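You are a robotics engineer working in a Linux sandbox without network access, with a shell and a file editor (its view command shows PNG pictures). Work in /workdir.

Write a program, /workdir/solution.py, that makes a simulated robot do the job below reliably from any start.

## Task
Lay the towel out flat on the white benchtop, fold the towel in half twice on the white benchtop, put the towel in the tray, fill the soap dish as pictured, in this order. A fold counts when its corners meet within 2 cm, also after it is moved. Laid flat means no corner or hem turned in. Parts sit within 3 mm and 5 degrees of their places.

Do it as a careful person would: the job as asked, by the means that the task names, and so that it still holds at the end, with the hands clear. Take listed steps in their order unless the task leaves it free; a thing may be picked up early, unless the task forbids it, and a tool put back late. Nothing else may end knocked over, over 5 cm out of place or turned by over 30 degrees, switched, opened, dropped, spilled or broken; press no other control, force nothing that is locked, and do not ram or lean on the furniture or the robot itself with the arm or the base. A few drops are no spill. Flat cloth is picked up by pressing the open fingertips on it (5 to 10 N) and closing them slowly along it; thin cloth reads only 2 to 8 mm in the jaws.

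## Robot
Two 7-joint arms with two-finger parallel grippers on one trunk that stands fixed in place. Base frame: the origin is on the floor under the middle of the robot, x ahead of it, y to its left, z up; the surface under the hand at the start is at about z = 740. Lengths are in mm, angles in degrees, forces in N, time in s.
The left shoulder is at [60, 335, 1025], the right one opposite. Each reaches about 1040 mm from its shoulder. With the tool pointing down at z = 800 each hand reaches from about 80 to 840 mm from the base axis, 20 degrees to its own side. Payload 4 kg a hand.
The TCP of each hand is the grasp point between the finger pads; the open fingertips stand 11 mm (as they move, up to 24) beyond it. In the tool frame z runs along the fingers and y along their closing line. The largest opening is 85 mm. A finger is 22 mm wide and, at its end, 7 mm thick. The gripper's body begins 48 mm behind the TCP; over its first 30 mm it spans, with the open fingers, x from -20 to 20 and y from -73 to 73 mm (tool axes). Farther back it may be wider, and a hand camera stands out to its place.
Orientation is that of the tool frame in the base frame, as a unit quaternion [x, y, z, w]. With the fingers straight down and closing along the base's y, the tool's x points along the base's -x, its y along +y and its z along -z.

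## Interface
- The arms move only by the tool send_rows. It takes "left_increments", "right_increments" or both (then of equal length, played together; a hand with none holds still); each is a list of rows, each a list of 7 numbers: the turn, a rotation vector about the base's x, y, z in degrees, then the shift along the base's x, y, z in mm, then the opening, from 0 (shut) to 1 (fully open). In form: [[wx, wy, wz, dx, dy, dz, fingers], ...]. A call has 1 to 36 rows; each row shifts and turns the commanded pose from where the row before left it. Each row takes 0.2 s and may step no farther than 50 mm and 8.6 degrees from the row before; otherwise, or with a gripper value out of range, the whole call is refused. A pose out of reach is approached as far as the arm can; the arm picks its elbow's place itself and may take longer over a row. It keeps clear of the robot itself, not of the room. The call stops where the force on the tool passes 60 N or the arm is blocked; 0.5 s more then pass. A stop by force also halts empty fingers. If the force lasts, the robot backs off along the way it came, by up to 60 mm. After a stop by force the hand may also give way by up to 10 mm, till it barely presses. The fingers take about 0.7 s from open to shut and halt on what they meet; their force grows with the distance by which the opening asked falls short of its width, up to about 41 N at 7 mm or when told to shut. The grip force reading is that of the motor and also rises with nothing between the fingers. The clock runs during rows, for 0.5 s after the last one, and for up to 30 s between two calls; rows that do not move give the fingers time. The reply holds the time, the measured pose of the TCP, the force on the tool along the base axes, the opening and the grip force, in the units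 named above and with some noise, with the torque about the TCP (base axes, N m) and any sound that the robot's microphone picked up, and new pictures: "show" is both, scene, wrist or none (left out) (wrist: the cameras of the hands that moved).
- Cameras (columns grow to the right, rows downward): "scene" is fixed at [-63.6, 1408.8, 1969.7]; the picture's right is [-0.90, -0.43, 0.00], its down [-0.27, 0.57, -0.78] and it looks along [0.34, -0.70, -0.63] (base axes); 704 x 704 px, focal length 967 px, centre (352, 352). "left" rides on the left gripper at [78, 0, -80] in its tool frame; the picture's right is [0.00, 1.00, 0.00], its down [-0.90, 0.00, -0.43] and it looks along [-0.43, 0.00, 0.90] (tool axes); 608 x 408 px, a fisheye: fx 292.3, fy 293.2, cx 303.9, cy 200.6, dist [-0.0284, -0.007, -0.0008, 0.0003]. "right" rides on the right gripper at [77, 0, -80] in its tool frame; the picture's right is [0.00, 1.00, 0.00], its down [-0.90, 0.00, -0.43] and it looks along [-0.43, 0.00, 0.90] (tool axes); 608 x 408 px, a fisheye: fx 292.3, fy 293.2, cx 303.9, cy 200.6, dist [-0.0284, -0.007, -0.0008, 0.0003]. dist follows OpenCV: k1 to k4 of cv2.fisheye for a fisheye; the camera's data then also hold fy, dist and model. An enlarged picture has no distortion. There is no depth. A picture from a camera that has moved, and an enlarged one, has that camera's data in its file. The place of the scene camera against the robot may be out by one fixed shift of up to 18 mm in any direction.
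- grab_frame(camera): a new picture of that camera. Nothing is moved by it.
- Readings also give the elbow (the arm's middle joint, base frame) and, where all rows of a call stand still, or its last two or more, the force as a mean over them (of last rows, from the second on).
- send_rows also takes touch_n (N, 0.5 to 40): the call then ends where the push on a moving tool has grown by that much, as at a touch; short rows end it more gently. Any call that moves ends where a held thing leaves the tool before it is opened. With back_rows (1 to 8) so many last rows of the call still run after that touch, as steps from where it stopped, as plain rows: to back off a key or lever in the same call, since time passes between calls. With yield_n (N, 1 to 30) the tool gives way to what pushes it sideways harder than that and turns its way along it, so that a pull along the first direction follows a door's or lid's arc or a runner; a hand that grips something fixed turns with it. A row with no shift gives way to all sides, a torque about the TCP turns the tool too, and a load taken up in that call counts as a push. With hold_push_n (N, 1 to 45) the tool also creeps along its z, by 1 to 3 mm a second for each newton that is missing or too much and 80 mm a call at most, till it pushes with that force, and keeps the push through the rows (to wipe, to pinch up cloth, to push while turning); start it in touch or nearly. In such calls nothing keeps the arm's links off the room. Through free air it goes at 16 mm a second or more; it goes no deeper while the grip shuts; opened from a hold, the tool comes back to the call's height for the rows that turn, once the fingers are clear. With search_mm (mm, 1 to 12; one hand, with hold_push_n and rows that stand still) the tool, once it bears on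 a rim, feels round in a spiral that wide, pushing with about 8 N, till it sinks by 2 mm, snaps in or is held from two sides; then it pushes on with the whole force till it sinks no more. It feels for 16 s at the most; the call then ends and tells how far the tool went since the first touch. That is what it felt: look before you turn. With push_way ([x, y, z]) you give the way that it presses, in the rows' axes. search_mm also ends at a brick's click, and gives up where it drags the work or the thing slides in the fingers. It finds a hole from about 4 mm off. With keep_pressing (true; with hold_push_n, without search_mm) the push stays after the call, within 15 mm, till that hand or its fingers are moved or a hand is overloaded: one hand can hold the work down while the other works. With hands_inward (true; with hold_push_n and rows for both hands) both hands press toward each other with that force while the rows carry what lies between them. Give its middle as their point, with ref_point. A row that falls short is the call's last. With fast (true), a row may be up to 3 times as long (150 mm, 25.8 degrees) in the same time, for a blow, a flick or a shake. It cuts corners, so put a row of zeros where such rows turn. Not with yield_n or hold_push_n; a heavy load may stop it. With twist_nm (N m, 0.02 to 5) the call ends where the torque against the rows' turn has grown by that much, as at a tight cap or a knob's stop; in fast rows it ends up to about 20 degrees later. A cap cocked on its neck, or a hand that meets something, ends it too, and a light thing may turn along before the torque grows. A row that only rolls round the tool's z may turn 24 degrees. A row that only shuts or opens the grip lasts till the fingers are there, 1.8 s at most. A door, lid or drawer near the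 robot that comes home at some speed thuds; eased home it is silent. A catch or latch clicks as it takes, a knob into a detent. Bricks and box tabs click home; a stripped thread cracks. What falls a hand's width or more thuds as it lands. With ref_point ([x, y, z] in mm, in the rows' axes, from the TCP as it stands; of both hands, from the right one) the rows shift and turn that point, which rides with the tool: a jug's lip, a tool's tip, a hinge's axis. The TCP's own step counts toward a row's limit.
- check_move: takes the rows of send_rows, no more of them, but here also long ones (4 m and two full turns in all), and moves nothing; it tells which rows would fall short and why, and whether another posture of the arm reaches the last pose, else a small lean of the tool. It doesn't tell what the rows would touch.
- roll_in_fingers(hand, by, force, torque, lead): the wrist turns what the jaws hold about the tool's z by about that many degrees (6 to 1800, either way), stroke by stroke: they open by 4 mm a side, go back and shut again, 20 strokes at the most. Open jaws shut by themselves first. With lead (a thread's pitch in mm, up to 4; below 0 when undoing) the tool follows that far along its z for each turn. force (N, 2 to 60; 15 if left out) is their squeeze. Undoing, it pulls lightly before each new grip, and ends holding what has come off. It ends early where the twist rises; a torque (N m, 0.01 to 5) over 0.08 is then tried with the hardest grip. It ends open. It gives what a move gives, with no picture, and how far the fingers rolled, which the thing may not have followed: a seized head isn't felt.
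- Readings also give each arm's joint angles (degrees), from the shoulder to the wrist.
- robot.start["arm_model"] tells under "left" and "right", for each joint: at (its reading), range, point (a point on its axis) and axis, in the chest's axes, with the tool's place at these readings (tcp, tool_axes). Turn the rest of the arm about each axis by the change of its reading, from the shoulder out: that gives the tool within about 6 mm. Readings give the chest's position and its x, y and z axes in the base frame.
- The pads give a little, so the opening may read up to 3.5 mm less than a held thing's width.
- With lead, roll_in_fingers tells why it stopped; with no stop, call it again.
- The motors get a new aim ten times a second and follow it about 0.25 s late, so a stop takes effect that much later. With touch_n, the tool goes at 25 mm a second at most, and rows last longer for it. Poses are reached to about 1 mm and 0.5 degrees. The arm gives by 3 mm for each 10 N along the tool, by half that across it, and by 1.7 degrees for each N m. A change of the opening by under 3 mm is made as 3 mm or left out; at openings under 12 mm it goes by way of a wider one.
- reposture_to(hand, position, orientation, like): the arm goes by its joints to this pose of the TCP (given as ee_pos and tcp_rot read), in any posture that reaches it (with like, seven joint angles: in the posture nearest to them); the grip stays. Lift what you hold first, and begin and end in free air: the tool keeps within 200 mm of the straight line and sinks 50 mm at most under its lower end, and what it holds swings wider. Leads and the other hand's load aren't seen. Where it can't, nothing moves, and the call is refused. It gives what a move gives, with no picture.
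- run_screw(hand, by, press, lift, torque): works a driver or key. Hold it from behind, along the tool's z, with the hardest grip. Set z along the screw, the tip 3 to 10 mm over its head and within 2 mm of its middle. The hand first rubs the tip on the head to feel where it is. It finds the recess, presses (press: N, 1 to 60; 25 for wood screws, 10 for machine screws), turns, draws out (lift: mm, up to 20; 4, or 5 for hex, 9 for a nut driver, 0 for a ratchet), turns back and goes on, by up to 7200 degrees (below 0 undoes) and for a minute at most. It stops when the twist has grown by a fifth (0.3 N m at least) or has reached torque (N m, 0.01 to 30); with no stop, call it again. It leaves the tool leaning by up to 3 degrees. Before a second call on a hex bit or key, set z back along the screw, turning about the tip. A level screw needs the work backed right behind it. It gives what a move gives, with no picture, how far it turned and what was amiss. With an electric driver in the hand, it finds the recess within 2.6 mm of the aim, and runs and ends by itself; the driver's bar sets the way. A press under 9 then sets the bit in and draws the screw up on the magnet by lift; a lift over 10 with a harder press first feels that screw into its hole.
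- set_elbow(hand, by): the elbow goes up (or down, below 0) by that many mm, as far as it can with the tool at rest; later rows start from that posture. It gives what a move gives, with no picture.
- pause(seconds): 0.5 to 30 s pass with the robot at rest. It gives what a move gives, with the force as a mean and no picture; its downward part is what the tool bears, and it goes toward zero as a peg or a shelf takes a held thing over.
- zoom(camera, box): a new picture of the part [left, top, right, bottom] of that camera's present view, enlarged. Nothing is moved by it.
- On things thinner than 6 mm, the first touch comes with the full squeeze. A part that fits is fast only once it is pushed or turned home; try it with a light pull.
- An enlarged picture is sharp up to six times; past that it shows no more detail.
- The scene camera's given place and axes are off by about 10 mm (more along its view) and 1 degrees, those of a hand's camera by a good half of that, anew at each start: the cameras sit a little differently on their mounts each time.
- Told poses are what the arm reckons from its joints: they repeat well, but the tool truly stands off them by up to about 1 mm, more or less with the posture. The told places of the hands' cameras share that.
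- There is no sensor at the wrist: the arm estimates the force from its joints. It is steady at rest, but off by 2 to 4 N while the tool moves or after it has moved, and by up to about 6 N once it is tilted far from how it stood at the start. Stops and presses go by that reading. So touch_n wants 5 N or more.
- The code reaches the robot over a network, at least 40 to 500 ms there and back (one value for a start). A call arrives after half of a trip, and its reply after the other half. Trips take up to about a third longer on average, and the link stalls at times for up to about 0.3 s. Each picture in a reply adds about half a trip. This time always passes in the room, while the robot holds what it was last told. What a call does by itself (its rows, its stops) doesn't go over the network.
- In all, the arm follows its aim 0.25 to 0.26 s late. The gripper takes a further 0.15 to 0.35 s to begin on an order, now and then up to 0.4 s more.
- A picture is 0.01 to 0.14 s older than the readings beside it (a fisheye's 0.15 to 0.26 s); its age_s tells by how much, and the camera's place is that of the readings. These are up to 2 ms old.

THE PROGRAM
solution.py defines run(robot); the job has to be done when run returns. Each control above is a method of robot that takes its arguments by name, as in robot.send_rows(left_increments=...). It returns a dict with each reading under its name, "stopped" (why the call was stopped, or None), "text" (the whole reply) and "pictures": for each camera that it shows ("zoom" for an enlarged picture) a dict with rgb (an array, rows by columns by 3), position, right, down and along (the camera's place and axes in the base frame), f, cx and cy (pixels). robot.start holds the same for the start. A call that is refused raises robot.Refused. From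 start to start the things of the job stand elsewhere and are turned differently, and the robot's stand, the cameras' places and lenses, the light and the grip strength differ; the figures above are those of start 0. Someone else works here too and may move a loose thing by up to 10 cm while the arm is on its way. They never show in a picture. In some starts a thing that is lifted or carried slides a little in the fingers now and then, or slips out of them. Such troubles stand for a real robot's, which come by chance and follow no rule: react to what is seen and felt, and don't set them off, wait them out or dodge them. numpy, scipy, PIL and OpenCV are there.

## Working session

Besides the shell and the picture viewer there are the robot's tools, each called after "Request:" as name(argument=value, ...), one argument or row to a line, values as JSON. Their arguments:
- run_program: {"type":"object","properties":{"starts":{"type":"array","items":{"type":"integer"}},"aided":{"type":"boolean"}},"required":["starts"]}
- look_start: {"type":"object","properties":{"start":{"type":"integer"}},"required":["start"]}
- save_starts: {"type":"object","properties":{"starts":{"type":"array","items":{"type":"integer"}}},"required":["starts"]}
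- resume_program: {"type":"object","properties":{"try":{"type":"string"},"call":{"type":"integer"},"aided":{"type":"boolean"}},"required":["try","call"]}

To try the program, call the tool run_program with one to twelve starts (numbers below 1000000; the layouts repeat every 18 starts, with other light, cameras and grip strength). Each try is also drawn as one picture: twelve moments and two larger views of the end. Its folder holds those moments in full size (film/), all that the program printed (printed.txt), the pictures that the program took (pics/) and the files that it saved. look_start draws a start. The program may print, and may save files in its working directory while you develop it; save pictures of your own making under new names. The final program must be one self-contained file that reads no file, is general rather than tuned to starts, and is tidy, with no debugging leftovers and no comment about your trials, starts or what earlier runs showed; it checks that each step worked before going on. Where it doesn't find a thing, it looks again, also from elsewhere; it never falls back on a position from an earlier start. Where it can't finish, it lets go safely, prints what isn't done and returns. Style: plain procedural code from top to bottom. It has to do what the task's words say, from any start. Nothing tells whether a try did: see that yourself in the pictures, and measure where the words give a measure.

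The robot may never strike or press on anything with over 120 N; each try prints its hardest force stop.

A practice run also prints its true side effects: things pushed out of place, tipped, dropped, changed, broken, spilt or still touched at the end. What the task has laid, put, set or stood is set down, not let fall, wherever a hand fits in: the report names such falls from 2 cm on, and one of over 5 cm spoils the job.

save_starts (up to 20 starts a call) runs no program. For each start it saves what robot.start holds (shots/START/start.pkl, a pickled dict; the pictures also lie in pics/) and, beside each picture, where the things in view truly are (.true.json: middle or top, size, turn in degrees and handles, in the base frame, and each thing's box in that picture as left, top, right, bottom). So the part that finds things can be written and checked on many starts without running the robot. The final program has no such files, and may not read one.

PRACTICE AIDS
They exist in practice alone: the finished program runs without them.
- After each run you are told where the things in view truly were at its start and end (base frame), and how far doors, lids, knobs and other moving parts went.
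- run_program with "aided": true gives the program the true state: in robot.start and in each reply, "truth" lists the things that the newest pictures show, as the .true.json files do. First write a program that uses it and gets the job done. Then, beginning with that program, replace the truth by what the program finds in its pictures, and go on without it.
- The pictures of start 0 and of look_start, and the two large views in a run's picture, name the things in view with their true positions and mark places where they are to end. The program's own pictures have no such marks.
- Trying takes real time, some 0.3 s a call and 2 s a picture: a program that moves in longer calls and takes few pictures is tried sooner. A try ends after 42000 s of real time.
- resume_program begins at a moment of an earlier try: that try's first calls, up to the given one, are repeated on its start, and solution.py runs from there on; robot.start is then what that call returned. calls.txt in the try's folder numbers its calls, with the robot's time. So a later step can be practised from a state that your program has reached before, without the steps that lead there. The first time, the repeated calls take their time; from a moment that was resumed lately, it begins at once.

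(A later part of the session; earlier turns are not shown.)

```bash
cd /workdir; wc -l src/*.py; cat src/d_towel.py
```

```text
  356 src/a_vision.py
  283 src/b_motion.py
  243 src/c_parts.py
  609 src/d_towel.py
   47 src/e_run.py
 1538 total


# ---------------------------------------------------------------- the towel

def work_middle():
    return vec(S['edge'] + 170, S['left end'] - 255)


def see_towel(place=None, hand='right'):
    """The towel's outline, its tips and its bounding rectangle."""
    clear_view(hand)
    place = work_middle() if place is None else place
    low, high = vec(S['edge'] - 40, place[1] - 440), vec(S['edge'] + 520, place[1] + 520)
    for height in (320, 450):
        pictures = look_down(place, height, hand)
        whole, near = (plan_view(picture, low, high, 4, 1.0) for picture in pictures)
        view = np.where(np.isnan(near), whole, near)
        outline = biggest_outline(cloth_mask(cv2.GaussianBlur(view, (0, 0), 1.0)), low, 1.0)
        if outline is not None and cv2.contourArea(outline) > 8000:
            edges = np.hypot(*slopes(view, 1.2))
            S['towel'], S['picture'] = outline, pictures[0]
            return dict(fit_rectangle(outline), outline=outline, corners=find_corners(outline, edges[..., 2], low),
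                        edges=edges.max(-1), light=np.nan_to_num(view[..., 2]), low=low)
    raise GiveUp('the towel is not to be seen')


def holds_cloth(hand):
    return S['asked'][hand] == 0 and width_of(hand) > 0.9


def check_holds(hands):
    for hand in hands:
        if not holds_cloth(hand):
            raise Mishap(f'the {hand} hand does not hold the towel')


def pinch(spots, height, leans=None):
    """Press open fingertips on the cloth and close them. A spot is (place, yaw, opening, slide while closing)."""
    other = {hand: next((spots[h][0] for h in spots if h != hand), None) for hand in spots}
    level = leans is None
    leans = leans or {hand: lean_at(hand, spots[hand][0], other[hand]) for hand in spots}
    goals = {hand: (vec(*place, height), yaw, leans[hand], width, level)
             for hand, (place, yaw, width, _) in spots.items()}
    if len(spots) == 2 and length(other['left'] - other['right']) < 170:
        travel({hand: (tip + vec(0, 70 * SIDE[hand], 60), *rest) for hand, (tip, *rest) in goals.items()}, clear=90)
        move({hand: [(*hand_pose(hand, *goal), None)] for hand, goal in goals.items()}, step=30)
    else:
        travel(goals, clear=90)
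    for hand in spots:
        for _ in range(3):
            shift([hand], vec(0, 0, -4 - tip_of(hand)[2]), step=5, touch_n=6)
            if tip_of(hand)[2] < 22:
                break
    shut = {hand: [(pose(hand)[0] + vec(*spots[hand][3], 0), None, 0)] for hand in spots}
    if move(shut, rows=7, rest=2, hold_push_n=12, push_way=DOWN):
        grip(spots, 0, rows=2, rest=2)
    check_holds(spots)


def corner_spot(hand, corner, way, later_turn=0.0, deeper=0.0):
    """How to pinch a corner with the fingers closing along the hem that runs the given way."""
    hem = max(corner['legs'], key=lambda leg: leg @ way)
    inward = across(hem) * np.sign(across(hem) @ corner['inward'])
    width = PINCH + deeper
    place = corner['point'] + hem * (6 + width / 2) + inward * (INSET + deeper / 2)
    return place, yaw_to_close(hand, place, hem, later_turn), width, hem * (width / 2 - 3)


def carry(stations, step=45.0, **options):
    """Take held cloth through stations, each a dict of hand: (tip, yaw)."""
    paths = {hand: [] for hand in stations[0]}
    for station in stations:
        for hand, (tip, yaw) in station.items():
            other = next((station[h][0] for h in station if h != hand), None)
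            paths[hand].append((*hand_pose(hand, tip, yaw, lean_at(hand, tip, other)), None))
    stopped = move(paths, step, **options)
    check_holds(paths)
    return stopped


def release(hands, outward=0):
    """Open and rise. With outward, the hands part as they open, which smooths out what they had gathered."""
    slide = PINCH / 2 * outward
    move({hand: [(pose(hand)[0] + [0, SIDE[hand] * slide, 0], None, PINCH + 4)] for hand in hands},
         rows=5, rest=1)
    shift(hands, vec(0, 0, 50), step=20)


def clear_view(looking):
    """The hand that is not looking goes out of the way, unless it holds the towel."""
    for hand in HANDS:
        if hand != looking and not holds_cloth(hand) and length(tip_of(hand) - parked(hand)[0]) > 50:
            travel({hand: parked(hand)})


def laying_curve(hang, drag, last):
    """The path that keeps hanging cloth taut as it lands: how far the grip is from its goal, and how high."""
    curve = [(hang + drag, hang + 5)]
    for share in (0.03, 0.1, 0.2, 0.35, 0.5, 0.7):
        pull, hanging = 0.8 * share * hang, (1 - share) * hang
        ahead = share * hang + pull * np.arcsinh(hanging / pull)
        height = np.hypot(hanging, pull) - pull
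        curve.append((hang - ahead + drag * height / hang, max(height, last + 8)))
    return curve + [(0, last)]


def draw_flat(holds, way, hang, drag, last=7.0):
    """Lower hanging cloth while drawing it along way. A hold is a hand's last place and its yaw."""
    def station(back, height):
        return {hand: (vec(*(place - way * back), height), yaw) for hand, (place, yaw) in holds.items()}

    carry([station(hang + drag + 15, hang + 55), station(hang + drag + 15, hang + 30)], 35)
    carry([station(*point) for point in laying_curve(hang, drag, last)], 30)


def farthest_tip(towel, place):
    return max(towel['corners'], key=lambda corner: length(corner['point'] - place) + 25 * corner['sure'])


def draw_out(corner, deeper):
    """Hang the towel from the left hand and draw it out, so that its lowest corner lies bare. The hand holds on."""
    travel({'right': parked('right')})
    sideways = across(corner['point'] - SHOULDER['left'][:2])
    hem = max(corner['legs'], key=lambda leg: abs(leg @ sideways))
    pinch({'left': corner_spot('left', corner, hem, deeper=deeper)}, 65)
    start, yaw, middle = tip_of('left'), yaw_of('left'), work_middle()
    carry([{'left': (start + [0, 0, 60], yaw)}, {'left': (vec(*(start[:2] + middle) / 2, 260), yaw)},
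           {'left': (vec(*middle, 500), 150)}])
    draw_flat({'left': (vec(middle[0], S['left end'] + 130), 150)}, vec(0, 1), DIAGONAL - 30, 85, last=42)


def lay_by_two(hang, way, widest, top):
    """Hang the towel from both hands, pull it taut between them, and draw it out along way."""
    left, right = tip_of('left')[:2], tip_of('right')[:2]
    start, bearing = (left + right) / 2, heading(left - right)
    turn = wrap(90 - bearing)
    yaws = {hand: yaw_of(hand) for hand in HANDS}
    slack = min(length(left - right), widest - 40) - 15

    def holds(middle, share, apart):
        return {hand: (middle + SIDE[hand] * apart / 2 * along(bearing + turn * share), yaws[hand] + turn * share)
                for hand in HANDS}

    def station(middle, height, share):
        return {hand: (vec(*place, height), yaw) for hand, (place, yaw) in holds(middle, share, slack).items()}

    carry([station(start, 60, 0), station((start + work_middle()) / 2, top / 2, 0)]
          + [station(work_middle(), top, share) for share in np.linspace(0, 1, 2 + int(abs(turn) / 30))])
    taut = shift(['right'], vec(0, slack - widest, 0), step=5, touch_n=6)
    span = length(tip_of('left') - tip_of('right')) - (14 if taut else 0)
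    end = vec(S['edge'] + (300 if way[0] > 0 else 317 - hang), work_middle()[1])
    draw_flat(holds(end, 1, span), way, hang, 100 if way[0] > 0 else 35)
    return span


def spread(corners, places):
    """Pinch these ends of a long hem (the left hand may hold its end already) and lay the towel out from it."""
    hem = unit(places['left'] - places['right'])
    turn = wrap(90 - heading(hem))
    surest = max(corners.values(), key=lambda corner: corner['sure'])
    way = vec(np.sign(across(hem) @ surest['inward']), 0)
    top = SHORT + 40 if len(corners) == 2 and min(c['sure'] for c in corners.values()) > 0.3 else 440
    pinch({hand: corner_spot(hand, corner, -SIDE[hand] * hem, turn) for hand, corner in corners.items()}, 25)
    lay_by_two(SHORT - INSET, way, LONG - 45, top)
    S['drawn'], S['let go'] = way[0], tip_of('left')[:2]
    release(HANDS, 1)


def untangle(towel, misses):
    """Find a corner, then the one opposite, then one next to them, and lay the towel out by a long hem."""
    tips = [corner for corner in towel['corners'] if within_grasp(corner)]
    near = [corner for corner in tips if length(corner['point'] - SHOULDER['left'][:2]) < 830] or tips
    tail = max(near, key=lambda corner: corner['sure'] + 0.0005 * corner['point'][1]
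               - 0.4 * (length(corner['point'] - S['let go']) < 80))
    deeper = min(8 * misses, 24)
    if is_stack(towel):
        tail = max(tips, key=lambda corner: corner['point'] @ S['loose'])
        deeper = max(deeper, 16)
    for _ in range(3):
        if holds_cloth('left'):
            release(['left'])
        draw_out(tail, deeper)
        held, deeper = tip_of('left')[:2], min(8 * misses, 24)
        tail = farthest_tip(see_towel(), held)
        if not within_grasp(tail) or length(tail['point'] - held) < 200:
            draw_back()
            return
        if length(tail['point'] - held) > 385:
            break
    pinch({'right': corner_spot('right', tail, unit(held - tail['point']))}, 25)
    lay_by_two(240, vec(-1, 0), DIAGONAL - 48, 380)
    held, other = tip_of('left')[:2], tip_of('right')[:2]
    release(['right'])
    towel = see_towel()
    tips = [corner for corner in towel['corners'] if corner['sure'] > 0.25 and corner['point'][0] > held[0] + 110]

    def hem_end(corner):
        return max((held, other), key=lambda end: length(end - corner['point']))

    apex = max(tips, key=lambda c: edge_share(towel, c['point'], hem_end(c)) + 0.2 * c['sure'], default=None)
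    if apex and hem_end(apex) is held:
        spread({'right': apex}, {'left': held, 'right': apex['point']})
        return
    S['let go'] = held
    release(['left'])
    if apex:
        tail = min(towel['corners'], key=lambda c: length(c['point'] - other + (0, 30)) - 130 * c['sure'])
        spread({'left': apex, 'right': tail}, {'left': apex['point'], 'right': tail['point']})


def four_corners(towel):
    """The tips nearest to the corners of the bounding rectangle, in turn round it, starting along a long side."""
    u, v = towel['way'] * towel['size'][1] / 2, across(towel['way']) * towel['size'][0] / 2
    return [min(towel['corners'], key=lambda corner: length(corner['point'] - towel['middle'] - place))
            for place in (u + v, v - u, -u - v, u - v)]


def is_flat(towel):
    corners = four_corners(towel)
    sides = [length(a['point'] - b['point']) for a, b in zip(corners, corners[1:] + corners[:1])]
    return (cv2.contourArea(towel['outline']) > 0.935 * SHORT * LONG and all(c['square'] for c in corners)
            and all(0.92 * full < side < full + 8 for side, full in zip(sides, (LONG, SHORT) * 2)))


def within_grasp(corner):
    """Whether a corner lies on the bare bench, with room for the fingers beside the tray."""
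    return (S['edge'] + 2 < corner['point'][0] < S['edge'] + 370
            and depth_in(tray_outline(), corner['point'] + 30 * corner['inward']) < -45)


def best_hem(towel):
    """The two bare corners that most surely end a long hem, by hand, or None. The hem held last is second best."""
    corners = [corner for corner in towel['corners'] if within_grasp(corner)]
    hems = []
    for a in corners:
        for b in corners:
            hem = a['point'] - b['point']
            straight = min(max(leg @ unit(hem) * sign for leg in c['legs']) for c, sign in ((a, -1), (b, 1)))
            if hem[1] > 0 and straight > 0.93 and LONG - 45 < length(hem) < LONG + 6:
                fresh = (a['inward'][0] + b['inward'][0]) * S['drawn'] > 0
                bare = min(edge_share(towel, a['point'], b['point']), edge_share(towel, b['point'], a['point']))
                hems.append((min(a['sure'], b['sure']) * bare ** 3 * (2.5 if fresh else 1), {'left': a, 'right': b}))
    merit, hem = max(hems, key=lambda hem: hem[0], default=(0, None))
    return hem if merit > 0.2 and cv2.contourArea(towel['outline']) > 0.65 * SHORT * LONG else None


def draw_back():
    """Lift what the left hand holds clear of the tray, lay it down in the working place and let go."""
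    place, yaw = tip_of('left')[:2], yaw_of('left')
    travel({'right': parked('right')})
    carry([{'left': (vec(*place, 240), yaw)}, {'left': (vec(*(work_middle() + (0, 100)), 400), 180)}], 30)
    draw_flat({'left': (work_middle() - (0, 80), 180)}, vec(0, -1), 300, 0, last=25)
    S['let go'] = tip_of('left')[:2]
    release(['left'])


def fetch_towel(towel):
    """Take the towel by its middle, well away from the tray's walls, to the working place."""
    def room(point):
        from_walls = abs(depth_in(tray_outline(), point))
        return min(depth_in(towel['outline'], point), from_walls - 25, point[0] - S['edge'] - 20)

    place = max((towel['middle'] + (dx, dy) for dx in range(-150, 151, 10) for dy in range(-150, 151, 10)), key=room)
    travel({'right': parked('right')})
    pinch({'left': (place, 180, 60, vec(0, 0))}, 65)
    draw_back()


def put_towel_down():
    """After a mishap: whichever hands still hold the towel lay it on the bench and let go."""
    holding = [hand for hand in ('right', 'left') if holds_cloth(hand)]
    for hand in ('right', 'left'):
        if hand not in holding:
            grip([hand], 50, rows=2)
            unwind(hand)
    if holding:
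        middle = np.mean([tip_of(hand) for hand in holding], axis=0)
        if middle[2] > 30 or middle[1] > S['left end']:
            shift(holding, vec(0, 0, max(0, 120 - middle[2])), step=30, touch_n=25)
            shift(holding, vec(*(work_middle() - middle[:2]), 0), step=30, touch_n=25)
            shift(holding, vec(0, 0, 30 - min(tip_of(hand)[2] for hand in holding)), step=30, touch_n=25)
        with suppress(Mishap):
            release(holding)
    for hand in holding:
        unwind(hand)


# ---------------------------------------------------------------- folding

def drop_hem(hands, way, opening):
    """Let a pinched hem unroll along way: the hind fingers stay where they are while the jaws open."""
    move({hand: [(pose(hand)[0] + vec(*way * (opening - width_of(hand)) / 2, 3), None, opening)] for hand in hands},
         rows=6, rest=1)
    shift(hands, vec(*way * 6, 55), step=12)


def turn_over(starts, goals, way, yaws, depth, leans=None):
    """Pinch a hem so deep with both hands, and turn it over along way until the hands are at their goals.

    The hind fingers scoop the hem from the bench.
    With leans it is a double hem, which the left hand takes at the crease.
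    """
    scoop = {'left': 0 if leans else 7, 'right': 7}
    widths = {hand: depth - 4 + scoop[hand] for hand in HANDS}
    pinch({hand: (starts[hand] + way * (depth - width / 2), yaws[hand], width, way * (width / 2 - 4))
           for hand, width in widths.items()}, 20, leans and {hand: leans[hand] - way * scoop[hand] for hand in HANDS})
    starts = {hand: tip_of(hand)[:2] for hand in HANDS}
    top = 0.45 * length(goals['left'] - starts['left']) + 10

    def station(hand, share, height):
        lean = leans[hand] + way * LEAD[hand] * share if leans else vec(0, 0)
        place = starts[hand] + (goals[hand] - starts[hand]) * share
        return (*hand_pose(hand, vec(*place, height), yaws[hand], lean, level=not leans), None)

    rise, fall = ((0.04, 40), (0.25, 0.8 * top), (0.5, top)), ((0.75, 0.7 * top), (0.95, 38), (1, 18))
    for arc, step in ((rise, 25), (fall, 20)):
        move({hand: [station(hand, *point) for point in arc] for hand in HANDS}, step)
        check_holds(HANDS)


def lies_square(towel):
    """Whether the flat towel lies with its long hems along the bench's front, and with room round them."""
    depths = [corner['point'][0] - S['edge'] for corner in four_corners(towel)]
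    return abs(towel['way'][0]) < 0.26 and 0 < min(depths) and max(depths) < 350


def fold_lengthwise(towel):
    """Turn the near hem over onto the far one."""
    corners = sorted((corner['point'] for corner in four_corners(towel)), key=lambda point: point[0])
    near, far = (sorted(pair, key=lambda point: point[1]) for pair in (corners[:2], corners[2:]))
    hem, far_hem = unit(near[1] - near[0]), unit(far[1] - far[0])
    way = -across(far_hem)
    half, far_half = length(near[1] - near[0]) / 2 - 18, max(length(far[1] - far[0]), LONG - 8) / 2 - 24.5
    starts = {hand: np.mean(near, 0) + hem * SIDE[hand] * half for hand in HANDS}
    goals = {hand: np.mean(far, 0) + far_hem * (SIDE[hand] * far_half - SHEAR) - way * SHORT_OF['first'][hand]
             for hand in HANDS}
    turn_over(starts, goals, way, {hand: yaw_to_close(hand, starts[hand], way) for hand in HANDS}, 28)
    grip(HANDS, 34, rows=5, rest=1)
    move({hand: [(pose(hand)[0] - pose(hand)[1].apply([0, 0, 60]), None, None)] for hand in HANDS}, 12)
    move({hand: [(pose(hand)[0] + vec(-40, 40 * SIDE[hand], 50), None, None)] for hand in HANDS})


def folding_room(middle, leans):
    """By how much both arms, leaning so, reach a strip that lies here, and the left wrist clears the right shoulder."""
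    margins = []
    for hand in HANDS:
        for y, lead in ((175, 0), (-190, LEAD[hand])):
            fingers = Rotation.from_rotvec([lead, leans[hand], 0], degrees=True).apply(DOWN)
            position = vec(*(middle + (-53 * SIDE[hand], y)), BENCH + 10) - 25 * fingers
            margins.append(reach_margin(hand, position, fingers))
            if hand == 'left':
                margins.append(length((position - 310 * fingers - SHOULDER['right'])[:2]) - 215)
    return min(margins)


def folding_leans(middle):
    """How far each wrist leans away from the robot for the second fold. They lean apart to make room for each other."""
    choices = [{'right': far, 'left': far - apart} for apart in (34, 26) for far in (6, 10, 3, 0, -3, 14, 18)]
    return max(choices, key=lambda leans: min(folding_room(middle, leans), 12))


def folding_place():
    """Where the strip is to lie: near the front edge and the tray, as far as both arms have room there."""
    def merit(place):
        leans = folding_leans(place)
        return min(folding_room(place, leans), 12) - abs(leans['right'] - 6) / 4 - abs(leans['left'] + 28) / 4

    nearest = vec(S['edge'] + 92, S['left end'] - 220)
    return max((nearest + (dx, -dy) for dy in range(0, 100, 10) for dx in range(0, 79, 13)), key=merit)


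def press_on(spots):
    """Set open fingertips on the folded towel. A spot is (place, yaw, opening)."""
    travel({hand: (vec(*place, 40), yaw, lean_at(hand, place), width, True)
            for hand, (place, yaw, width) in spots.items()}, clear=75)
    for hand in spots:
        if not shift([hand], vec(0, 0, -44), step=5, touch_n=6):
            raise Mishap(f'the {hand} hand feels nothing under it')


def slide_towel(places, goals, way, turn=0.0):
    """Press on the towel at places, with the fingers open along way, and slide it over the bench."""
    press_on({hand: (place, yaw_to_close(hand, place, way), 70) for hand, place in places.items()})
    spin = Rotation.from_euler('z', turn, degrees=True)
    move({hand: [(pose(hand)[0] + vec(*(goals[hand] - place), 0), spin * pose(hand)[1], None)]
          for hand, place in places.items()}, step=12, hold_push_n=5, push_way=DOWN)
    with suppress(Mishap):  # Cloth that bulged between the fingers may stop the call as it falls back.
        shift(places, vec(0, 0, 80), step=20)


def slide_strip(towel):
    way = towel['way'] * np.sign(towel['way'][1])
    slide_towel({hand: towel['middle'] + SIDE[hand] * way * 140 for hand in HANDS},
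                {hand: folding_place() + (0, SIDE[hand] * 140) for hand in HANDS}, way, 90 - heading(way))


def line_end(towel, start, way):
    """Where a line from a point on the towel leaves its outline."""
    points = start + np.arange(0, 420.0)[:, None] * way
    return ([start] + [point for point in points if depth_in(towel['outline'], point) > 0])[-1]


def fold_across(towel):
    """Turn the strip's left end over onto its right end: the right hand at the loose hems, the left at the crease."""
    way = -towel['way'] * np.sign(towel['way'][1])

    def end(hand, lengthwise):
        outward = -SIDE[hand] * across(way)
        return line_end(towel, line_end(towel, towel['middle'] + lengthwise * 165, outward) - outward * 22, lengthwise)

    leans = folding_leans(towel['middle'])
    S['loose'] = unit(way + across(way))
    turn_over({hand: end(hand, -way) for hand in HANDS},
              {hand: end(hand, way) - way * SHORT_OF['second'][hand] for hand in HANDS}, way,
              {hand: 270 + heading(way) for hand in HANDS}, 48, {hand: across(way) * leans[hand] for hand in HANDS})
    drop_hem(HANDS, way, 52)
    away = {hand: vec(*(-60 * way - 20 * SIDE[hand] * across(way)), 30) for hand in HANDS}
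    move({hand: [(pose(hand)[0] + away[hand], None, None)] for hand in HANDS})


# ---------------------------------------------------------------- the tray

def loading_place():
    """Where the twice folded towel is to lie for the left hand to take it."""
    return vec(S['edge'] + 100, S['left end'] - 130)


def corner_toward(towel, way):
    """The folded towel's corner that lies this way from its middle, and the ways of its long and short side there."""
    u, v = (side * np.sign(side @ way) for side in (towel['way'], across(towel['way'])))
    return towel['middle'] + u * towel['size'][1] / 2 + v * towel['size'][0] / 2, u, v


def corners_meet(towel, way, within=MEET, aside=MEET):
    """Whether the layers at one corner are seen to end within so far of each other, and so far crosswise."""
    corner, u, v = corner_toward(towel, way)
    ends = layer_ends(towel, corner, u, v)
    return max(length(a - b) for a in ends for b in ends) < within and np.ptp(ends @ v) < aside


def ends_meet(towel):
    """Look straight down on each end of the strip: whether the two corners there meet."""
    return all(corners_meet(see_towel(corner_toward(towel, way)[0]), way, within, STAGGER)
               for way, within in ((vec(1, 1), MEET), (vec(1, -1), STAGGER + 2)))


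def tray_in_picture():
    return find_tray(S['picture'], S['tray'][0] - 300, S['tray'][0] + 300) or S['tray']


def see_tray():
    """Look at the tray, and at the towel in or beside it."""
    towel = see_towel(S['tray'][0] - (60, 180))
    S['tray'] = tray_in_picture()
    return towel


def see_work():
    """Look at the towel. The working place lies beside the tray: where that has been moved, room is made anew."""
    towel = see_tray() if S['towel at'] == 'tray' else see_towel()
    if length(tray_in_picture()[0] - S['tray'][0]) > 25:
        see_tray()
    if abs(tray_outline()[:, 1].min() - S['left end']) > 20:
        S['left end'] = float(tray_outline()[:, 1].min())
        find_parts()
        make_room()
    S['towel at'] = 'bench'
    return towel


def scoop_stack(hind, outward, yaw, lean):
    """One finger holds the folded towel down at hind; the other slides over the bench and curls up all four hems."""
    def station(width):
        slant = min(20, np.degrees(np.arcsin(13 / (width + 7))))
        turn = hand_pose('left', vec(*hind, 0), yaw, lean + outward * slant)[1]
        axes = turn.as_matrix()
        drop = (width / 2 + 7) * abs(axes[2, 1]) + 11 * abs(axes[2, 0])
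        return vec(*(hind + outward * width / 2), BENCH + drop) - axes[:, 2] * finger_reach(width), turn

    travel({'right': parked('right')})
    wide = SCOOP + 4
    travel({'left': (vec(*(hind + outward * wide / 2), 50), yaw, lean + outward * 10, wide, False)}, clear=75)
    position, turn = station(wide)
    move({'left': [(position + [0, 0, 22], turn, None)]}, 15)
    shift(['left'], vec(0, 0, -27), step=5, touch_n=6)
    sunk = vec(0, 0, pose('left')[0][2] - position[2])
    path = []
    for width in np.linspace(wide, 0, 16)[1:]:
        position, turn = station(max(width, 14))
        path.append((position + sunk, turn, width))
    if move({'left': path}, rest=2, hold_push_n=12, push_way=DOWN):
        grip(['left'], 0, rows=3, rest=2)
    check_holds(['left'])


def layer_left_behind(corner, lengthwise, crosswise):
    """Whether cloth still lies where the lifted corner lay."""
    picture = photo(None, 'left')
    learn_white(picture, corner + 70 * lengthwise - 45, corner + 70 * lengthwise + 45)
    patch = [[vec(*(corner - a * lengthwise - b * crosswise), BENCH + 3) for a in range(10, 36)] for b in range(10, 40)]
    return cloth_mask(sample(picture, patch)).mean() > 0.3


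def put_in_tray(towel):
    """Take the towel by the middle of its open hems and draw it into the tray. Tells whether it was taken there."""
    corner, way, crosswise = corner_toward(towel, S['loose'])
    see_tray()
    middle, bearing = S['tray']
    turn = wrap(bearing - heading(way))
    hind = corner - SCOOP * way - 68 * crosswise
    yaw = yaw_to_close('left', hind, way, turn)
    scoop_stack(hind, way, yaw, -crosswise * np.interp(length(hind - SHOULDER['left'][:2]), (570, 660), (0, 18)))
    place = tip_of('left')[:2]

    def station(place, height, share=0.0):
        return (*hand_pose('left', vec(*place, height), yaw + turn * share, -8 * share * along(bearing)), None)

    move({'left': [station(place, 30), station(place - way * 35, 90)]}, 15)
    if layer_left_behind(corner, way, crosswise):
        move({'left': [station(place - way * 5, 50), station(place + way * 10, 24)]}, 15)
        drop_hem(['left'], way, SCOOP + 8)
        return False
    S['towel at'] = 'tray'
    u, v = (along(heading(side) + turn) for side in (way, crosswise))
    end = middle + (99 - SCOOP) * u + 10 * v
    start = end - u * 150
    move({'left': [station(place - way * 80, 150), station(place - way * 100, 225),
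                   station((place - way * 100 + start) / 2, 230, 0.5), station(start, 225, 1)]}, 25)
    check_holds(['left'])
    move({'left': [station(end - u * back, height + 12, 1) for back, height in laying_curve(206 - SCOOP, 8, 19)]}, 20)
    check_holds(['left'])
    drop_hem(['left'], u, SCOOP + 8)
    S['loose'] = unit(u + v)
    return True


def is_neat(towel, shortest, longest, stagger):
    """Whether the towel is a well filled rectangle with sides between these, and no hem further in than stagger."""
    return (np.all(shortest < towel['size']) and np.all(towel['size'] < longest) and hem_depth(towel) < stagger
            and cv2.contourArea(towel['outline']) > 0.8 * np.prod(towel['size']))


def is_strip(towel):
    return is_neat(towel, (144, 385), (174, 420), 31)


def is_stack(towel):
    return is_neat(towel, (140, 170), (182, 226), 34)


def clear_of_tray(towel):
    tray = tray_outline()
    return max(depth_in(tray, point) for point in towel['outline'][::10]) < 0


def lies_folded_in_tray(within):
    towel = see_towel(S['tray'][0] + 60 * S['loose'], 'left')
    middle, bearing = tray_in_picture()
    reach = np.abs((towel['outline'] - middle) @ np.c_[along(bearing), across(along(bearing))]).max(0)
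    return np.all(reach < (138, 113)) and is_stack(towel) and corners_meet(towel, S['loose'], within)


def put_towel_away():
    """Look at the towel and do the step that it is ready for. A step that went wrong leads back to laying it flat."""
    folds, misses = 0, 0
    spare = 3.0  # Lower layers may lie hidden, so what is seen must at first be better than asked.
    for _ in range(ROUNDS):
        try:
            if misses:
                put_towel_down()
            towel = see_work()
            if misses >= 3:
                folds = 0
            if folds == 2 and is_stack(towel):
                towel = see_towel(corner_toward(towel, S['loose'])[0])
                if not corners_meet(towel, S['loose']):
                    folds = 0
            if not any(within_grasp(corner) for corner in towel['corners']):
                folds = 0
                fetch_towel(towel)
            elif folds == 2 and is_stack(towel) and clear_of_tray(towel):
                if length(towel['middle'] - loading_place()) > 45:
                    slide_towel({'right': towel['middle']}, {'right': loading_place()}, towel['way'])
                elif put_in_tray(towel) and lies_folded_in_tray(MEET - spare):
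                    return
                else:
                    folds, spare = 0, spare / 2
            elif folds >= 1 and is_strip(towel):
                if abs(towel['way'][0]) > 0.15 or length(towel['middle'] - folding_place()) > 25:
                    slide_strip(towel)
                elif ends_meet(towel):
                    folds = 2
                    fold_across(towel)
                else:
                    folds = 0
            elif is_flat(towel) and lies_square(towel) and misses < 3:
                folds = 1
                fold_lengthwise(towel)
            else:
                folds = 0
                hem = best_hem(towel)
                if hem:
                    spread(hem, {hand: corner['point'] for hand, corner in hem.items()})
                else:
                    untangle(towel, misses)
            misses = 0
        except Mishap:
            misses += 1
    raise GiveUp('the towel is not folded and in the tray')
```

```bash
cd /workdir; cat src/e_run.py; cat dev/build.sh; cat dev/ed.py; ls runs | tail -30
```

```text
# ---------------------------------------------------------------- the job

def get_ready():
    take_posture('left', parked('left'))
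    take_posture('right', (vec(450, -200, 400), 180, vec(-13, 0), 85, False))
    survey()
    find_parts()
    calibrate()
    survey()
    S['left end'] = float(tray_outline()[:, 1].min())
    find_parts()
    S['dish home'] = S['parts']['dish']


def stand_clear():
    """Set down whatever is still held and take the hands away."""
    try:
        if S['held']:
            empty_hand()
        if any(holds_cloth(hand) for hand in HANDS):
            put_towel_down()
        travel({hand: parked(hand) for hand in HANDS})
    except (Mishap, S['robot'].Refused) as trouble:
        print('The hands could not be taken clear:', trouble)


def run(robot):
    S.clear()
    S.update({'robot': robot, 'reply': robot.start, 'asked': {hand: 85.0 for hand in HANDS},
              'mount': {hand: np.zeros(6) for hand in HANDS}, 'white': {hand: np.zeros(2) for hand in HANDS},
              'edge': 1000.0, 'parts': {}, 'fitted': [], 'held': None, 'towel at': 'bench',
              'drawn': -1, 'let go': vec(0, 0), 'loose': vec(1, -1)})
    to_do = ['towel', *FILLING]
    try:
        get_ready()
        make_room()
        put_towel_away()
        to_do.remove('towel')
        put_dish_back()
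        for name in FILLING:
            fit_part(name)
            to_do.remove(name)
    except (GiveUp, Mishap, robot.Refused) as trouble:
        print(f"Stopped: {trouble}. Not in place: {', '.join(to_do)}.")
    stand_clear()
cat src/a_vision.py src/b_motion.py src/c_parts.py src/d_towel.py src/e_run.py ${1:+dev/dbg.py dev/$1.py} > solution.py
python -m pyflakes solution.py 2>/dev/null || python -c "import ast;ast.parse(open('solution.py').read())"
def sub(path, old, new):
    s=open(path).read(); assert s.count(old)==1, (path, old, s.count(old)); open(path,'w').write(s.replace(old,new))
def cut(path, start, end, new):
    s=open(path).read(); i=s.index(start); j=s.index(end,i) if end else len(s); open(path,'w').write(s[:i]+new+s[j:])
A,B,C,D,E=('/workdir/src/'+n for n in ('a_vision.py','b_motion.py','c_parts.py','d_towel.py','e_run.py'))
050_start33
050_start34
050_start35
051_start23
052_start36
052_start37
052_start38
052_start39
052_start40
052_start41
052_start42
052_start43
052_start44
052_start45
052_start46
052_start47
053_start42
054_start42
055_start18
055_start19
055_start20
055_start24
055_start27
055_start29
055_start33
055_start38
055_start41
055_start42
055_start44
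055_start46
```

```bash
cd /workdir; cat src/b_motion.py; sed -n 1,75p src/a_vision.py
```

```text
# ---------------------------------------------------------------- moving

def pose(hand):
    return vec(*S['reply'][hand + '_ee_pos']), Rotation.from_quat(S['reply'][hand + '_tcp_rot'])


def width_of(hand):
    return S['reply'][hand + '_width']


def finger_reach(width):
    """How far the fingertips stand beyond the TCP at this opening."""
    return np.sqrt(57.15 ** 2 - (width / 2 - 5.2) ** 2) - 32.5


def tip_of(hand):
    """Place of the fingertips, with their height over the bench."""
    position, turn = pose(hand)
    return position + turn.apply([0, 0, finger_reach(width_of(hand))]) - [0, 0, BENCH]


def middle_yaw(hand, place):
    """The yaw in the middle of the last joint's range. The fingers close along yaw + 90."""
    return heading(np.asarray(place)[:2] - SHOULDER[hand][:2]) - 10 * SIDE[hand] + 180


def yaw_of(hand):
    position, turn = pose(hand)
    middle = middle_yaw(hand, position)
    return middle + wrap(heading(turn.apply([0, 1, 0])) - 90 - middle)


def yaw_to_close(hand, place, way, later_turn=0.0):
    """Of the two yaws that close the fingers along a way, the one that leaves room for a later turn."""
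    middle = middle_yaw(hand, place) - later_turn / 2
    return middle + wrap(heading(way) - 90 - middle, 180)


def reach_margin(hand, position, fingers):
    """By how much the wrist is neither too near the shoulder nor too far from it."""
    arm = length(position - 310 * fingers - SHOULDER[hand])
    return min(arm - 256, 715 - arm)


def within_reach(hand, position, fingers):
    """Whether the arm, elbow up, reaches this TCP position with the fingers pointing this way."""
    if reach_margin(hand, position, fingers) < 0:
        return False
    arm = position - 310 * fingers - SHOULDER[hand]
    bend = np.arccos(np.clip((length(arm) ** 2 + 314 ** 2 - 420 ** 2) / (2 * 314 * length(arm)), -1, 1))
    rise = np.arcsin(unit(arm)[2]) - bend
    return vec(*(unit(arm[:2]) * np.cos(rise)), np.sin(rise)) @ fingers > np.cos(np.radians(111))


def hand_pose(hand, tip, yaw, lean=(0.0, 0.0), width=0.0, level=False):
    """TCP pose that puts the lowest fingertip at tip, with the wrist leaning the way of lean by its length.

    The wrist leans further toward the shoulder, or away from it, where the arm would not reach.
    With level, it leans only so that both fingertips stay equally high.
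    """
    tip = vec(*tip) + [0, 0, BENCH]
    middle = middle_yaw(hand, tip)
    yaw = np.clip(yaw, middle - 145, middle + 145)
    homeward, extra = unit((SHOULDER[hand] - tip)[:2]), 0
    if level:
        side = along(yaw) * np.copysign(1, homeward @ along(yaw))
        homeward, lean = side * max(homeward @ side, 0.5), side * (side @ lean)
    for _ in range(76):
        tilt = homeward * extra + lean
        turn = (Rotation.from_rotvec([-tilt[1], tilt[0], 0], degrees=True)
                * Rotation.from_euler('yz', [180, yaw], degrees=True))
        axes = turn.as_matrix()
        position = tip - axes[:, 2] * finger_reach(width) + [0, 0, 11 * abs(axes[2, 0]) + 7 * abs(axes[2, 1])]
        if within_reach(hand, position, axes[:, 2]):
            break
        extra += 1 if length(position - 310 * axes[:, 2] - SHOULDER[hand]) > 256 else -1
    return position, turn


def lean_at(hand, place, other=None):
    """Leans that keep the hand off what stands at the back of the bench, and off the other hand."""
    back = np.interp(place[0] - S['edge'], (210, 300), (0, 20))
    aside = 0 if other is None else np.interp(abs(other[1] - place[1]), (60, 260), (27, 0))
    return vec(-back, SIDE[hand] * aside)


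def move(paths, step=45.0, rows=1, rest=0, **options):
    """Drive each hand through its list of (position, turn, opening); None keeps what was."""
    now = {hand: (*pose(hand), S['asked'][hand]) for hand in paths}
    plan = {hand: [] for hand in paths}
    for goals in zip(*paths.values()):
        legs = {}
        for hand, goal in zip(paths, goals):
            old = now[hand]
            new = now[hand] = tuple(o if g is None else g for g, o in zip(goal, old))
            legs[hand] = ((new[1] * old[1].inv()).as_rotvec(degrees=True), new[0] - old[0], old[2], new[2])
        count = max(rows, *(int(np.ceil(max(length(w) / 8.3, length(d) / step))) for w, d, _, _ in legs.values()))
        for hand, (w, d, first, last) in legs.items():
            plan[hand] += [[*w / count, *d / count, (first + (last - first) * (i + 1) / count) / 85]
                           for i in range(count)]
    for hand in paths:
        S['asked'][hand] = now[hand][2]
        plan[hand] = np.array(plan[hand] + [[0] * 6 + [now[hand][2] / 85]] * rest, float).tolist()
    for first in range(0, len(plan[hand]), 36):
        S['reply'] = S['robot'].send_rows(**{h + '_increments': plan[h][first:first + 36] for h in paths}, **options)
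        if S['reply']['stopped']:
            break
    if options:
        return bool(S['reply']['stopped'])
    for hand in paths:
        if length(pose(hand)[0] - now[hand][0]) > 20:
            raise Mishap(f"the {hand} hand did not get there: {S['reply']['stopped'] or 'out of reach'}")
    return False


def shift(hands, by, **options):
    return move({hand: [(pose(hand)[0] + by, None, None)] for hand in hands}, **options)


def grip(hands, width, **options):
    return move({hand: [(None, None, width)] for hand in hands}, **options)


def fly(goals, clear=110.0):
    """Take hands over everything on the bench to their goals (tip, yaw, lean, width, level)."""
    paths = {}
    for hand, (tip, yaw, lean, width, level) in goals.items():
        start, first_yaw = tip_of(hand), yaw_of(hand)
        up = vec(*start[:2], max(start[2], clear))
        over = vec(*tip[:2], max(tip[2], clear))
        halfway = (up + over) / 2
        paths[hand] = [(pose(hand)[0] + up - start, None, None),
                       (*hand_pose(hand, halfway, (first_yaw + yaw) / 2, lean_at(hand, halfway)), width),
                       (*hand_pose(hand, over, yaw, lean, width, level), width),
                       (*hand_pose(hand, tip, yaw, lean, width, level), width)]
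    move(paths)


def parked(hand):
    return vec(330, 580 * SIDE[hand], 340), 180, vec(0, 0), 85, False


def posture_for(hand, position, turn):
    """Joint angles for a pose with the elbow up and the last joint near the middle of its range."""
    model = S['robot'].start['arm_model'][hand]
    bearing = heading(position - SHOULDER[hand])
    joints = vec(-SIDE[hand] * bearing, 40, -20, 70, 10, 70, SIDE[hand] * bearing)
    for _ in range(60):
        spin, offset, axes, points = np.eye(3), vec(*S['robot'].start['chest position']), [], []
        for axis, point, angle in zip(model['axis'], model['point'], joints - model['at']):
            axes.append(spin @ axis)
            points.append(spin @ point + offset)
            own = Rotation.from_rotvec(unit(axis) * angle, degrees=True).as_matrix()
            spin, offset = spin @ own, offset + spin @ (point - own @ point)
        tcp = spin @ model['tcp'] + offset
        twist = turn * Rotation.from_matrix(spin @ np.array(model['tool_axes']).T).inv()
        jacobian = np.array([np.r_[np.cross(a, tcp - p), 300 * a] for a, p in zip(axes, points)]).T
        jacobian[:, 2] = 0
        change = np.degrees(np.linalg.solve(jacobian.T @ jacobian + 100 * np.eye(7),
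                                            jacobian.T @ np.r_[position - tcp, 300 * twist.as_rotvec()]))
        joints += change / max(1, np.abs(change).max() / 15)
    return joints


def take_posture(hand, goal):
    position, turn = hand_pose(hand, *goal)
    try:
        S['reply'] = S['robot'].reposture_to(hand=hand, position=position.tolist(), orientation=turn.as_quat().tolist(),
                                             like=posture_for(hand, position, turn).tolist())
    except S['robot'].Refused:
        fly({hand: goal})


def unwind(hand):
    """Park an empty hand and bring its arm back to the usual posture."""
    try:
        fly({hand: parked(hand)})
    except Mishap:
        shift([hand], vec(0, 100 * SIDE[hand], max(0, 120 - tip_of(hand)[2])), touch_n=25)
    if tip_of(hand)[2] > 100:
        take_posture(hand, parked(hand))


def travel(goals, clear=110.0):
    """Fly empty hands to their goals. An arm that has wound itself up is first unwound."""
    for hand in goals:
        joints = np.abs(S['reply'][hand + '_joint angles'])
        if joints[0] > 125 or joints[2] > 70 or joints[4] > 100:
            unwind(hand)
    fly(goals, clear)


# ---------------------------------------------------------------- looking

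def photo(box=None, hand='right'):
    """A picture from a hand's camera: the whole view, or a box of it enlarged."""
    if box is None:
        picture = S['robot'].grab_frame(camera=hand)['pictures'][hand]
    else:
        picture = S['robot'].zoom(camera=hand, box=[int(v) for v in box])['pictures']['zoom']
    return dict(picture, position=vec(*picture['position']), tool=pose(hand)[1], hand=hand)


def close_up(whole, place, height, radius):
    """An enlarged picture of what lies round a place."""
    point = vec(*place, BENCH + height)
    half = int(np.clip(radius * whole['f'] / length(point - whole['position']), 36, 150))
    middle = np.clip(project(whole, point), half, np.array(whole['rgb'].shape[1::-1]) - half).astype(int)
    return photo(np.r_[middle - half, middle + half])


def look_down(place, height, hand='right'):
    """Hold a camera high over a place; gives the whole view and its middle enlarged."""
    travel({hand: (vec(place[0] - 50, place[1], height), 180, vec(-13, 0), 85, False)})
    return photo(None, hand), photo([152, 0, 456, 304], hand)


def survey():
    """Find the bench's front and right edges, the towel and the tray."""
    for x, y in ((490, -80), (430, -40), (540, -130)):
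        travel({'right': (vec(x, y, 480), 180, vec(-18, 0), 85, False)})
        picture, low = photo(), vec(150, -700)
        learn_white(picture, (450, -400), (750, 400))
        view = plan_view(picture, low, (950, 700), 0, 2.0)
        towel = biggest_outline(cloth_mask(view), low, 2.0)
        if towel is None:
            continue
        row, column = ((towel.min(0) - low) / 2).astype(int)
        front = first_line(view[:, 150:550], row, 0.72)
        right = front and first_line(view[front + 10:front + 160].swapaxes(0, 1).copy(), column - 80, 0.95)
        tray = right and find_tray(picture, (low[0] + 2 * front, towel[:, 1].mean()), (1000, 700))
        if tray:
            S['edge'], S['right end'] = low + (2 * front, 2 * right)
            S['tray'], S['towel'] = tray, towel
            return
    raise GiveUp('the bench, the towel and the tray were not all found')


def find_parts():
    """Where the soap dish's loose parts lie, seen from high up. Those not seen are looked for from elsewhere."""
    low, high = vec(S['edge'] + 20, S['right end'] + 20), vec(S['edge'] + 520, S['right end'] + 640)
    wanted, found = [name for name in PARTS if name not in S['fitted']], {}

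    def search(picture, names):
        places, total = dict(found), 0.0
        for name in names:
            place, fit = spot_part(picture, name, low, high, 1.0, taken=places.values())
            if fit > 0.45:
                places[name], total = place, total + fit
        return total, places

    for dx, dy in ((200, 250), (150, 150), (260, 380), (330, 200)):
        picture = look_down((S['edge'] + dx, S['right end'] + dy), 400)[1]
        for names in (('soap', 'grid', 'loofah'), ('dish', 'lid')):
            names = [name for name in names if name in wanted and name not in found]
            found = max((search(picture, order) for order in (names, names[::-1])), key=lambda result: result[0])[1]
        if len(found) == len(wanted):
            S['parts'] = found
            return
    raise GiveUp('not found: ' + ', '.join(name for name in wanted if name not in found))


def calibrate():
    """Work out how the right camera sits on its hand, by looking at the soap from five sides."""
    for _ in range(3):
        soap, pictures = S['parts']['soap'], []
        x = min(soap[0] - 50, S['edge'] + 150)
        for tip, yaw, lean in (((x, soap[1] + 230, 340), 180, -13), ((x, soap[1] - 200, 340), 180, -13),
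                               ((*soap, 120), 270, 0), ((*soap, 120), 180, 0), ((*soap, 120), 90, 0)):
            travel({'right': (vec(*tip), yaw, vec(lean, 0), 85, False)})
            pictures.append(close_up(photo(), soap, 8, 70))
        for _ in range(2):
            places = [spot_part(picture, 'soap', soap - 30, soap + 30, 0.7)[0] for picture in pictures]
            sights = [(picture, project(picture, vec(*fit_rim(picture, 'soap', place)[0], BENCH + 8)))
                      for picture, place in zip(pictures, places)]
            S['mount']['right'], miss = fit_mount(sights, soap)
        if miss < 0.8:
            return
        S['mount']['right'] = np.zeros(6)
        find_parts()
    raise GiveUp('the camera could not be calibrated')
"""Lay the towel flat, fold it twice, put it in the tray, then fill the soap dish.

Lengths are in mm and angles in degrees, in the base frame. A "tip" is the lowest point of
the shut fingers. The right hand's camera does the measuring; the left one checks the tray.
"""
from contextlib import suppress

import cv2
import numpy as np
from scipy.optimize import least_squares
from scipy.spatial.transform import Rotation

BENCH = 740.0
SHORT, LONG, DIAGONAL = 300.0, 400.0, 500.0
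PINCH, INSET = 36.0, 14.0  # The opening for pinching a corner, and how far inside the hem.
# A pinched hem turns over as it lands, so the fingers stop short of where it is to lie.
SHORT_OF = {'first': {'left': 32.5, 'right': 27.5}, 'second': {'left': 42.0, 'right': 36.0}}
SHEAR = 5.5  # The first fold is laid this far aside: the outer layer of the second has the longer way round.
LEAD = {'left': 0.0, 'right': 8.0}  # How far a wrist leans the way of the second fold by its end.
SCOOP = 64.0  # How far inside its open hems the twice folded towel is taken.
MEET = 20.0  # How far apart the corners of a fold may lie.
STAGGER = 9.5  # How far the first fold's layers may be off, since the second one hides them.
ROUNDS = 50
DOWN = [0, 0, -1]
HANDS = ('left', 'right')
SIDE = {'left': 1, 'right': -1}
SHOULDER = {'left': np.array([60.0, 335, 1025]), 'right': np.array([60.0, -335, 1025])}
# Of each part: radius and height of the rim that it shows from above, its tint against the bench,
# the width that is gripped, how far the jaws squeeze it and how high their tips stand on it,
# how far it enters the dish's mouth before it is let go, and how high its foot sits in the dish.
PARTS = {
    'soap': dict(radius=24.0, height=16, rim=15, tint=(0.36, 1.05), grip=48, squeeze=4, hold=7, enters=7, seat=27),
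    'grid': dict(radius=29.0, height=12, rim=12, tint=(0.27, 0.42), grip=58, squeeze=4, hold=5.5, enters=5.5, seat=5),
    'loofah': dict(radius=27.2, height=10, rim=8, tint=(0, 0.16), grip=49, squeeze=7, hold=2.5, enters=3.5, seat=17),
    'dish': dict(radius=35.0, height=50, rim=50, tint=(-0.55, -0.05), grip=70, squeeze=5, hold=25),
    'lid': dict(radius=35.0, height=29, rim=8, tint=(-0.55, -0.05), grip=20, squeeze=6, hold=16, enters=5, seat=45),
}
FILLING = ('grid', 'loofah', 'soap', 'lid')

# What the program knows: the robot, its last reply, the openings asked, the camera's correction.
S = {}


class Mishap(Exception):
    """A move or a grip went wrong; the step may be tried again."""


class GiveUp(Exception):
    """A step cannot be finished."""


# ---------------------------------------------------------------- geometry

def vec(*values):
    return np.array(values, float)


def length(v):
    return float(np.linalg.norm(v))


def unit(v):
    return np.asarray(v, float) / max(length(v), 1e-9)


def heading(v):
    return float(np.degrees(np.arctan2(v[1], v[0])))


def along(angle):
    return vec(np.cos(np.radians(angle)), np.sin(np.radians(angle)))


def across(v):
    return vec(-v[1], v[0])
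```

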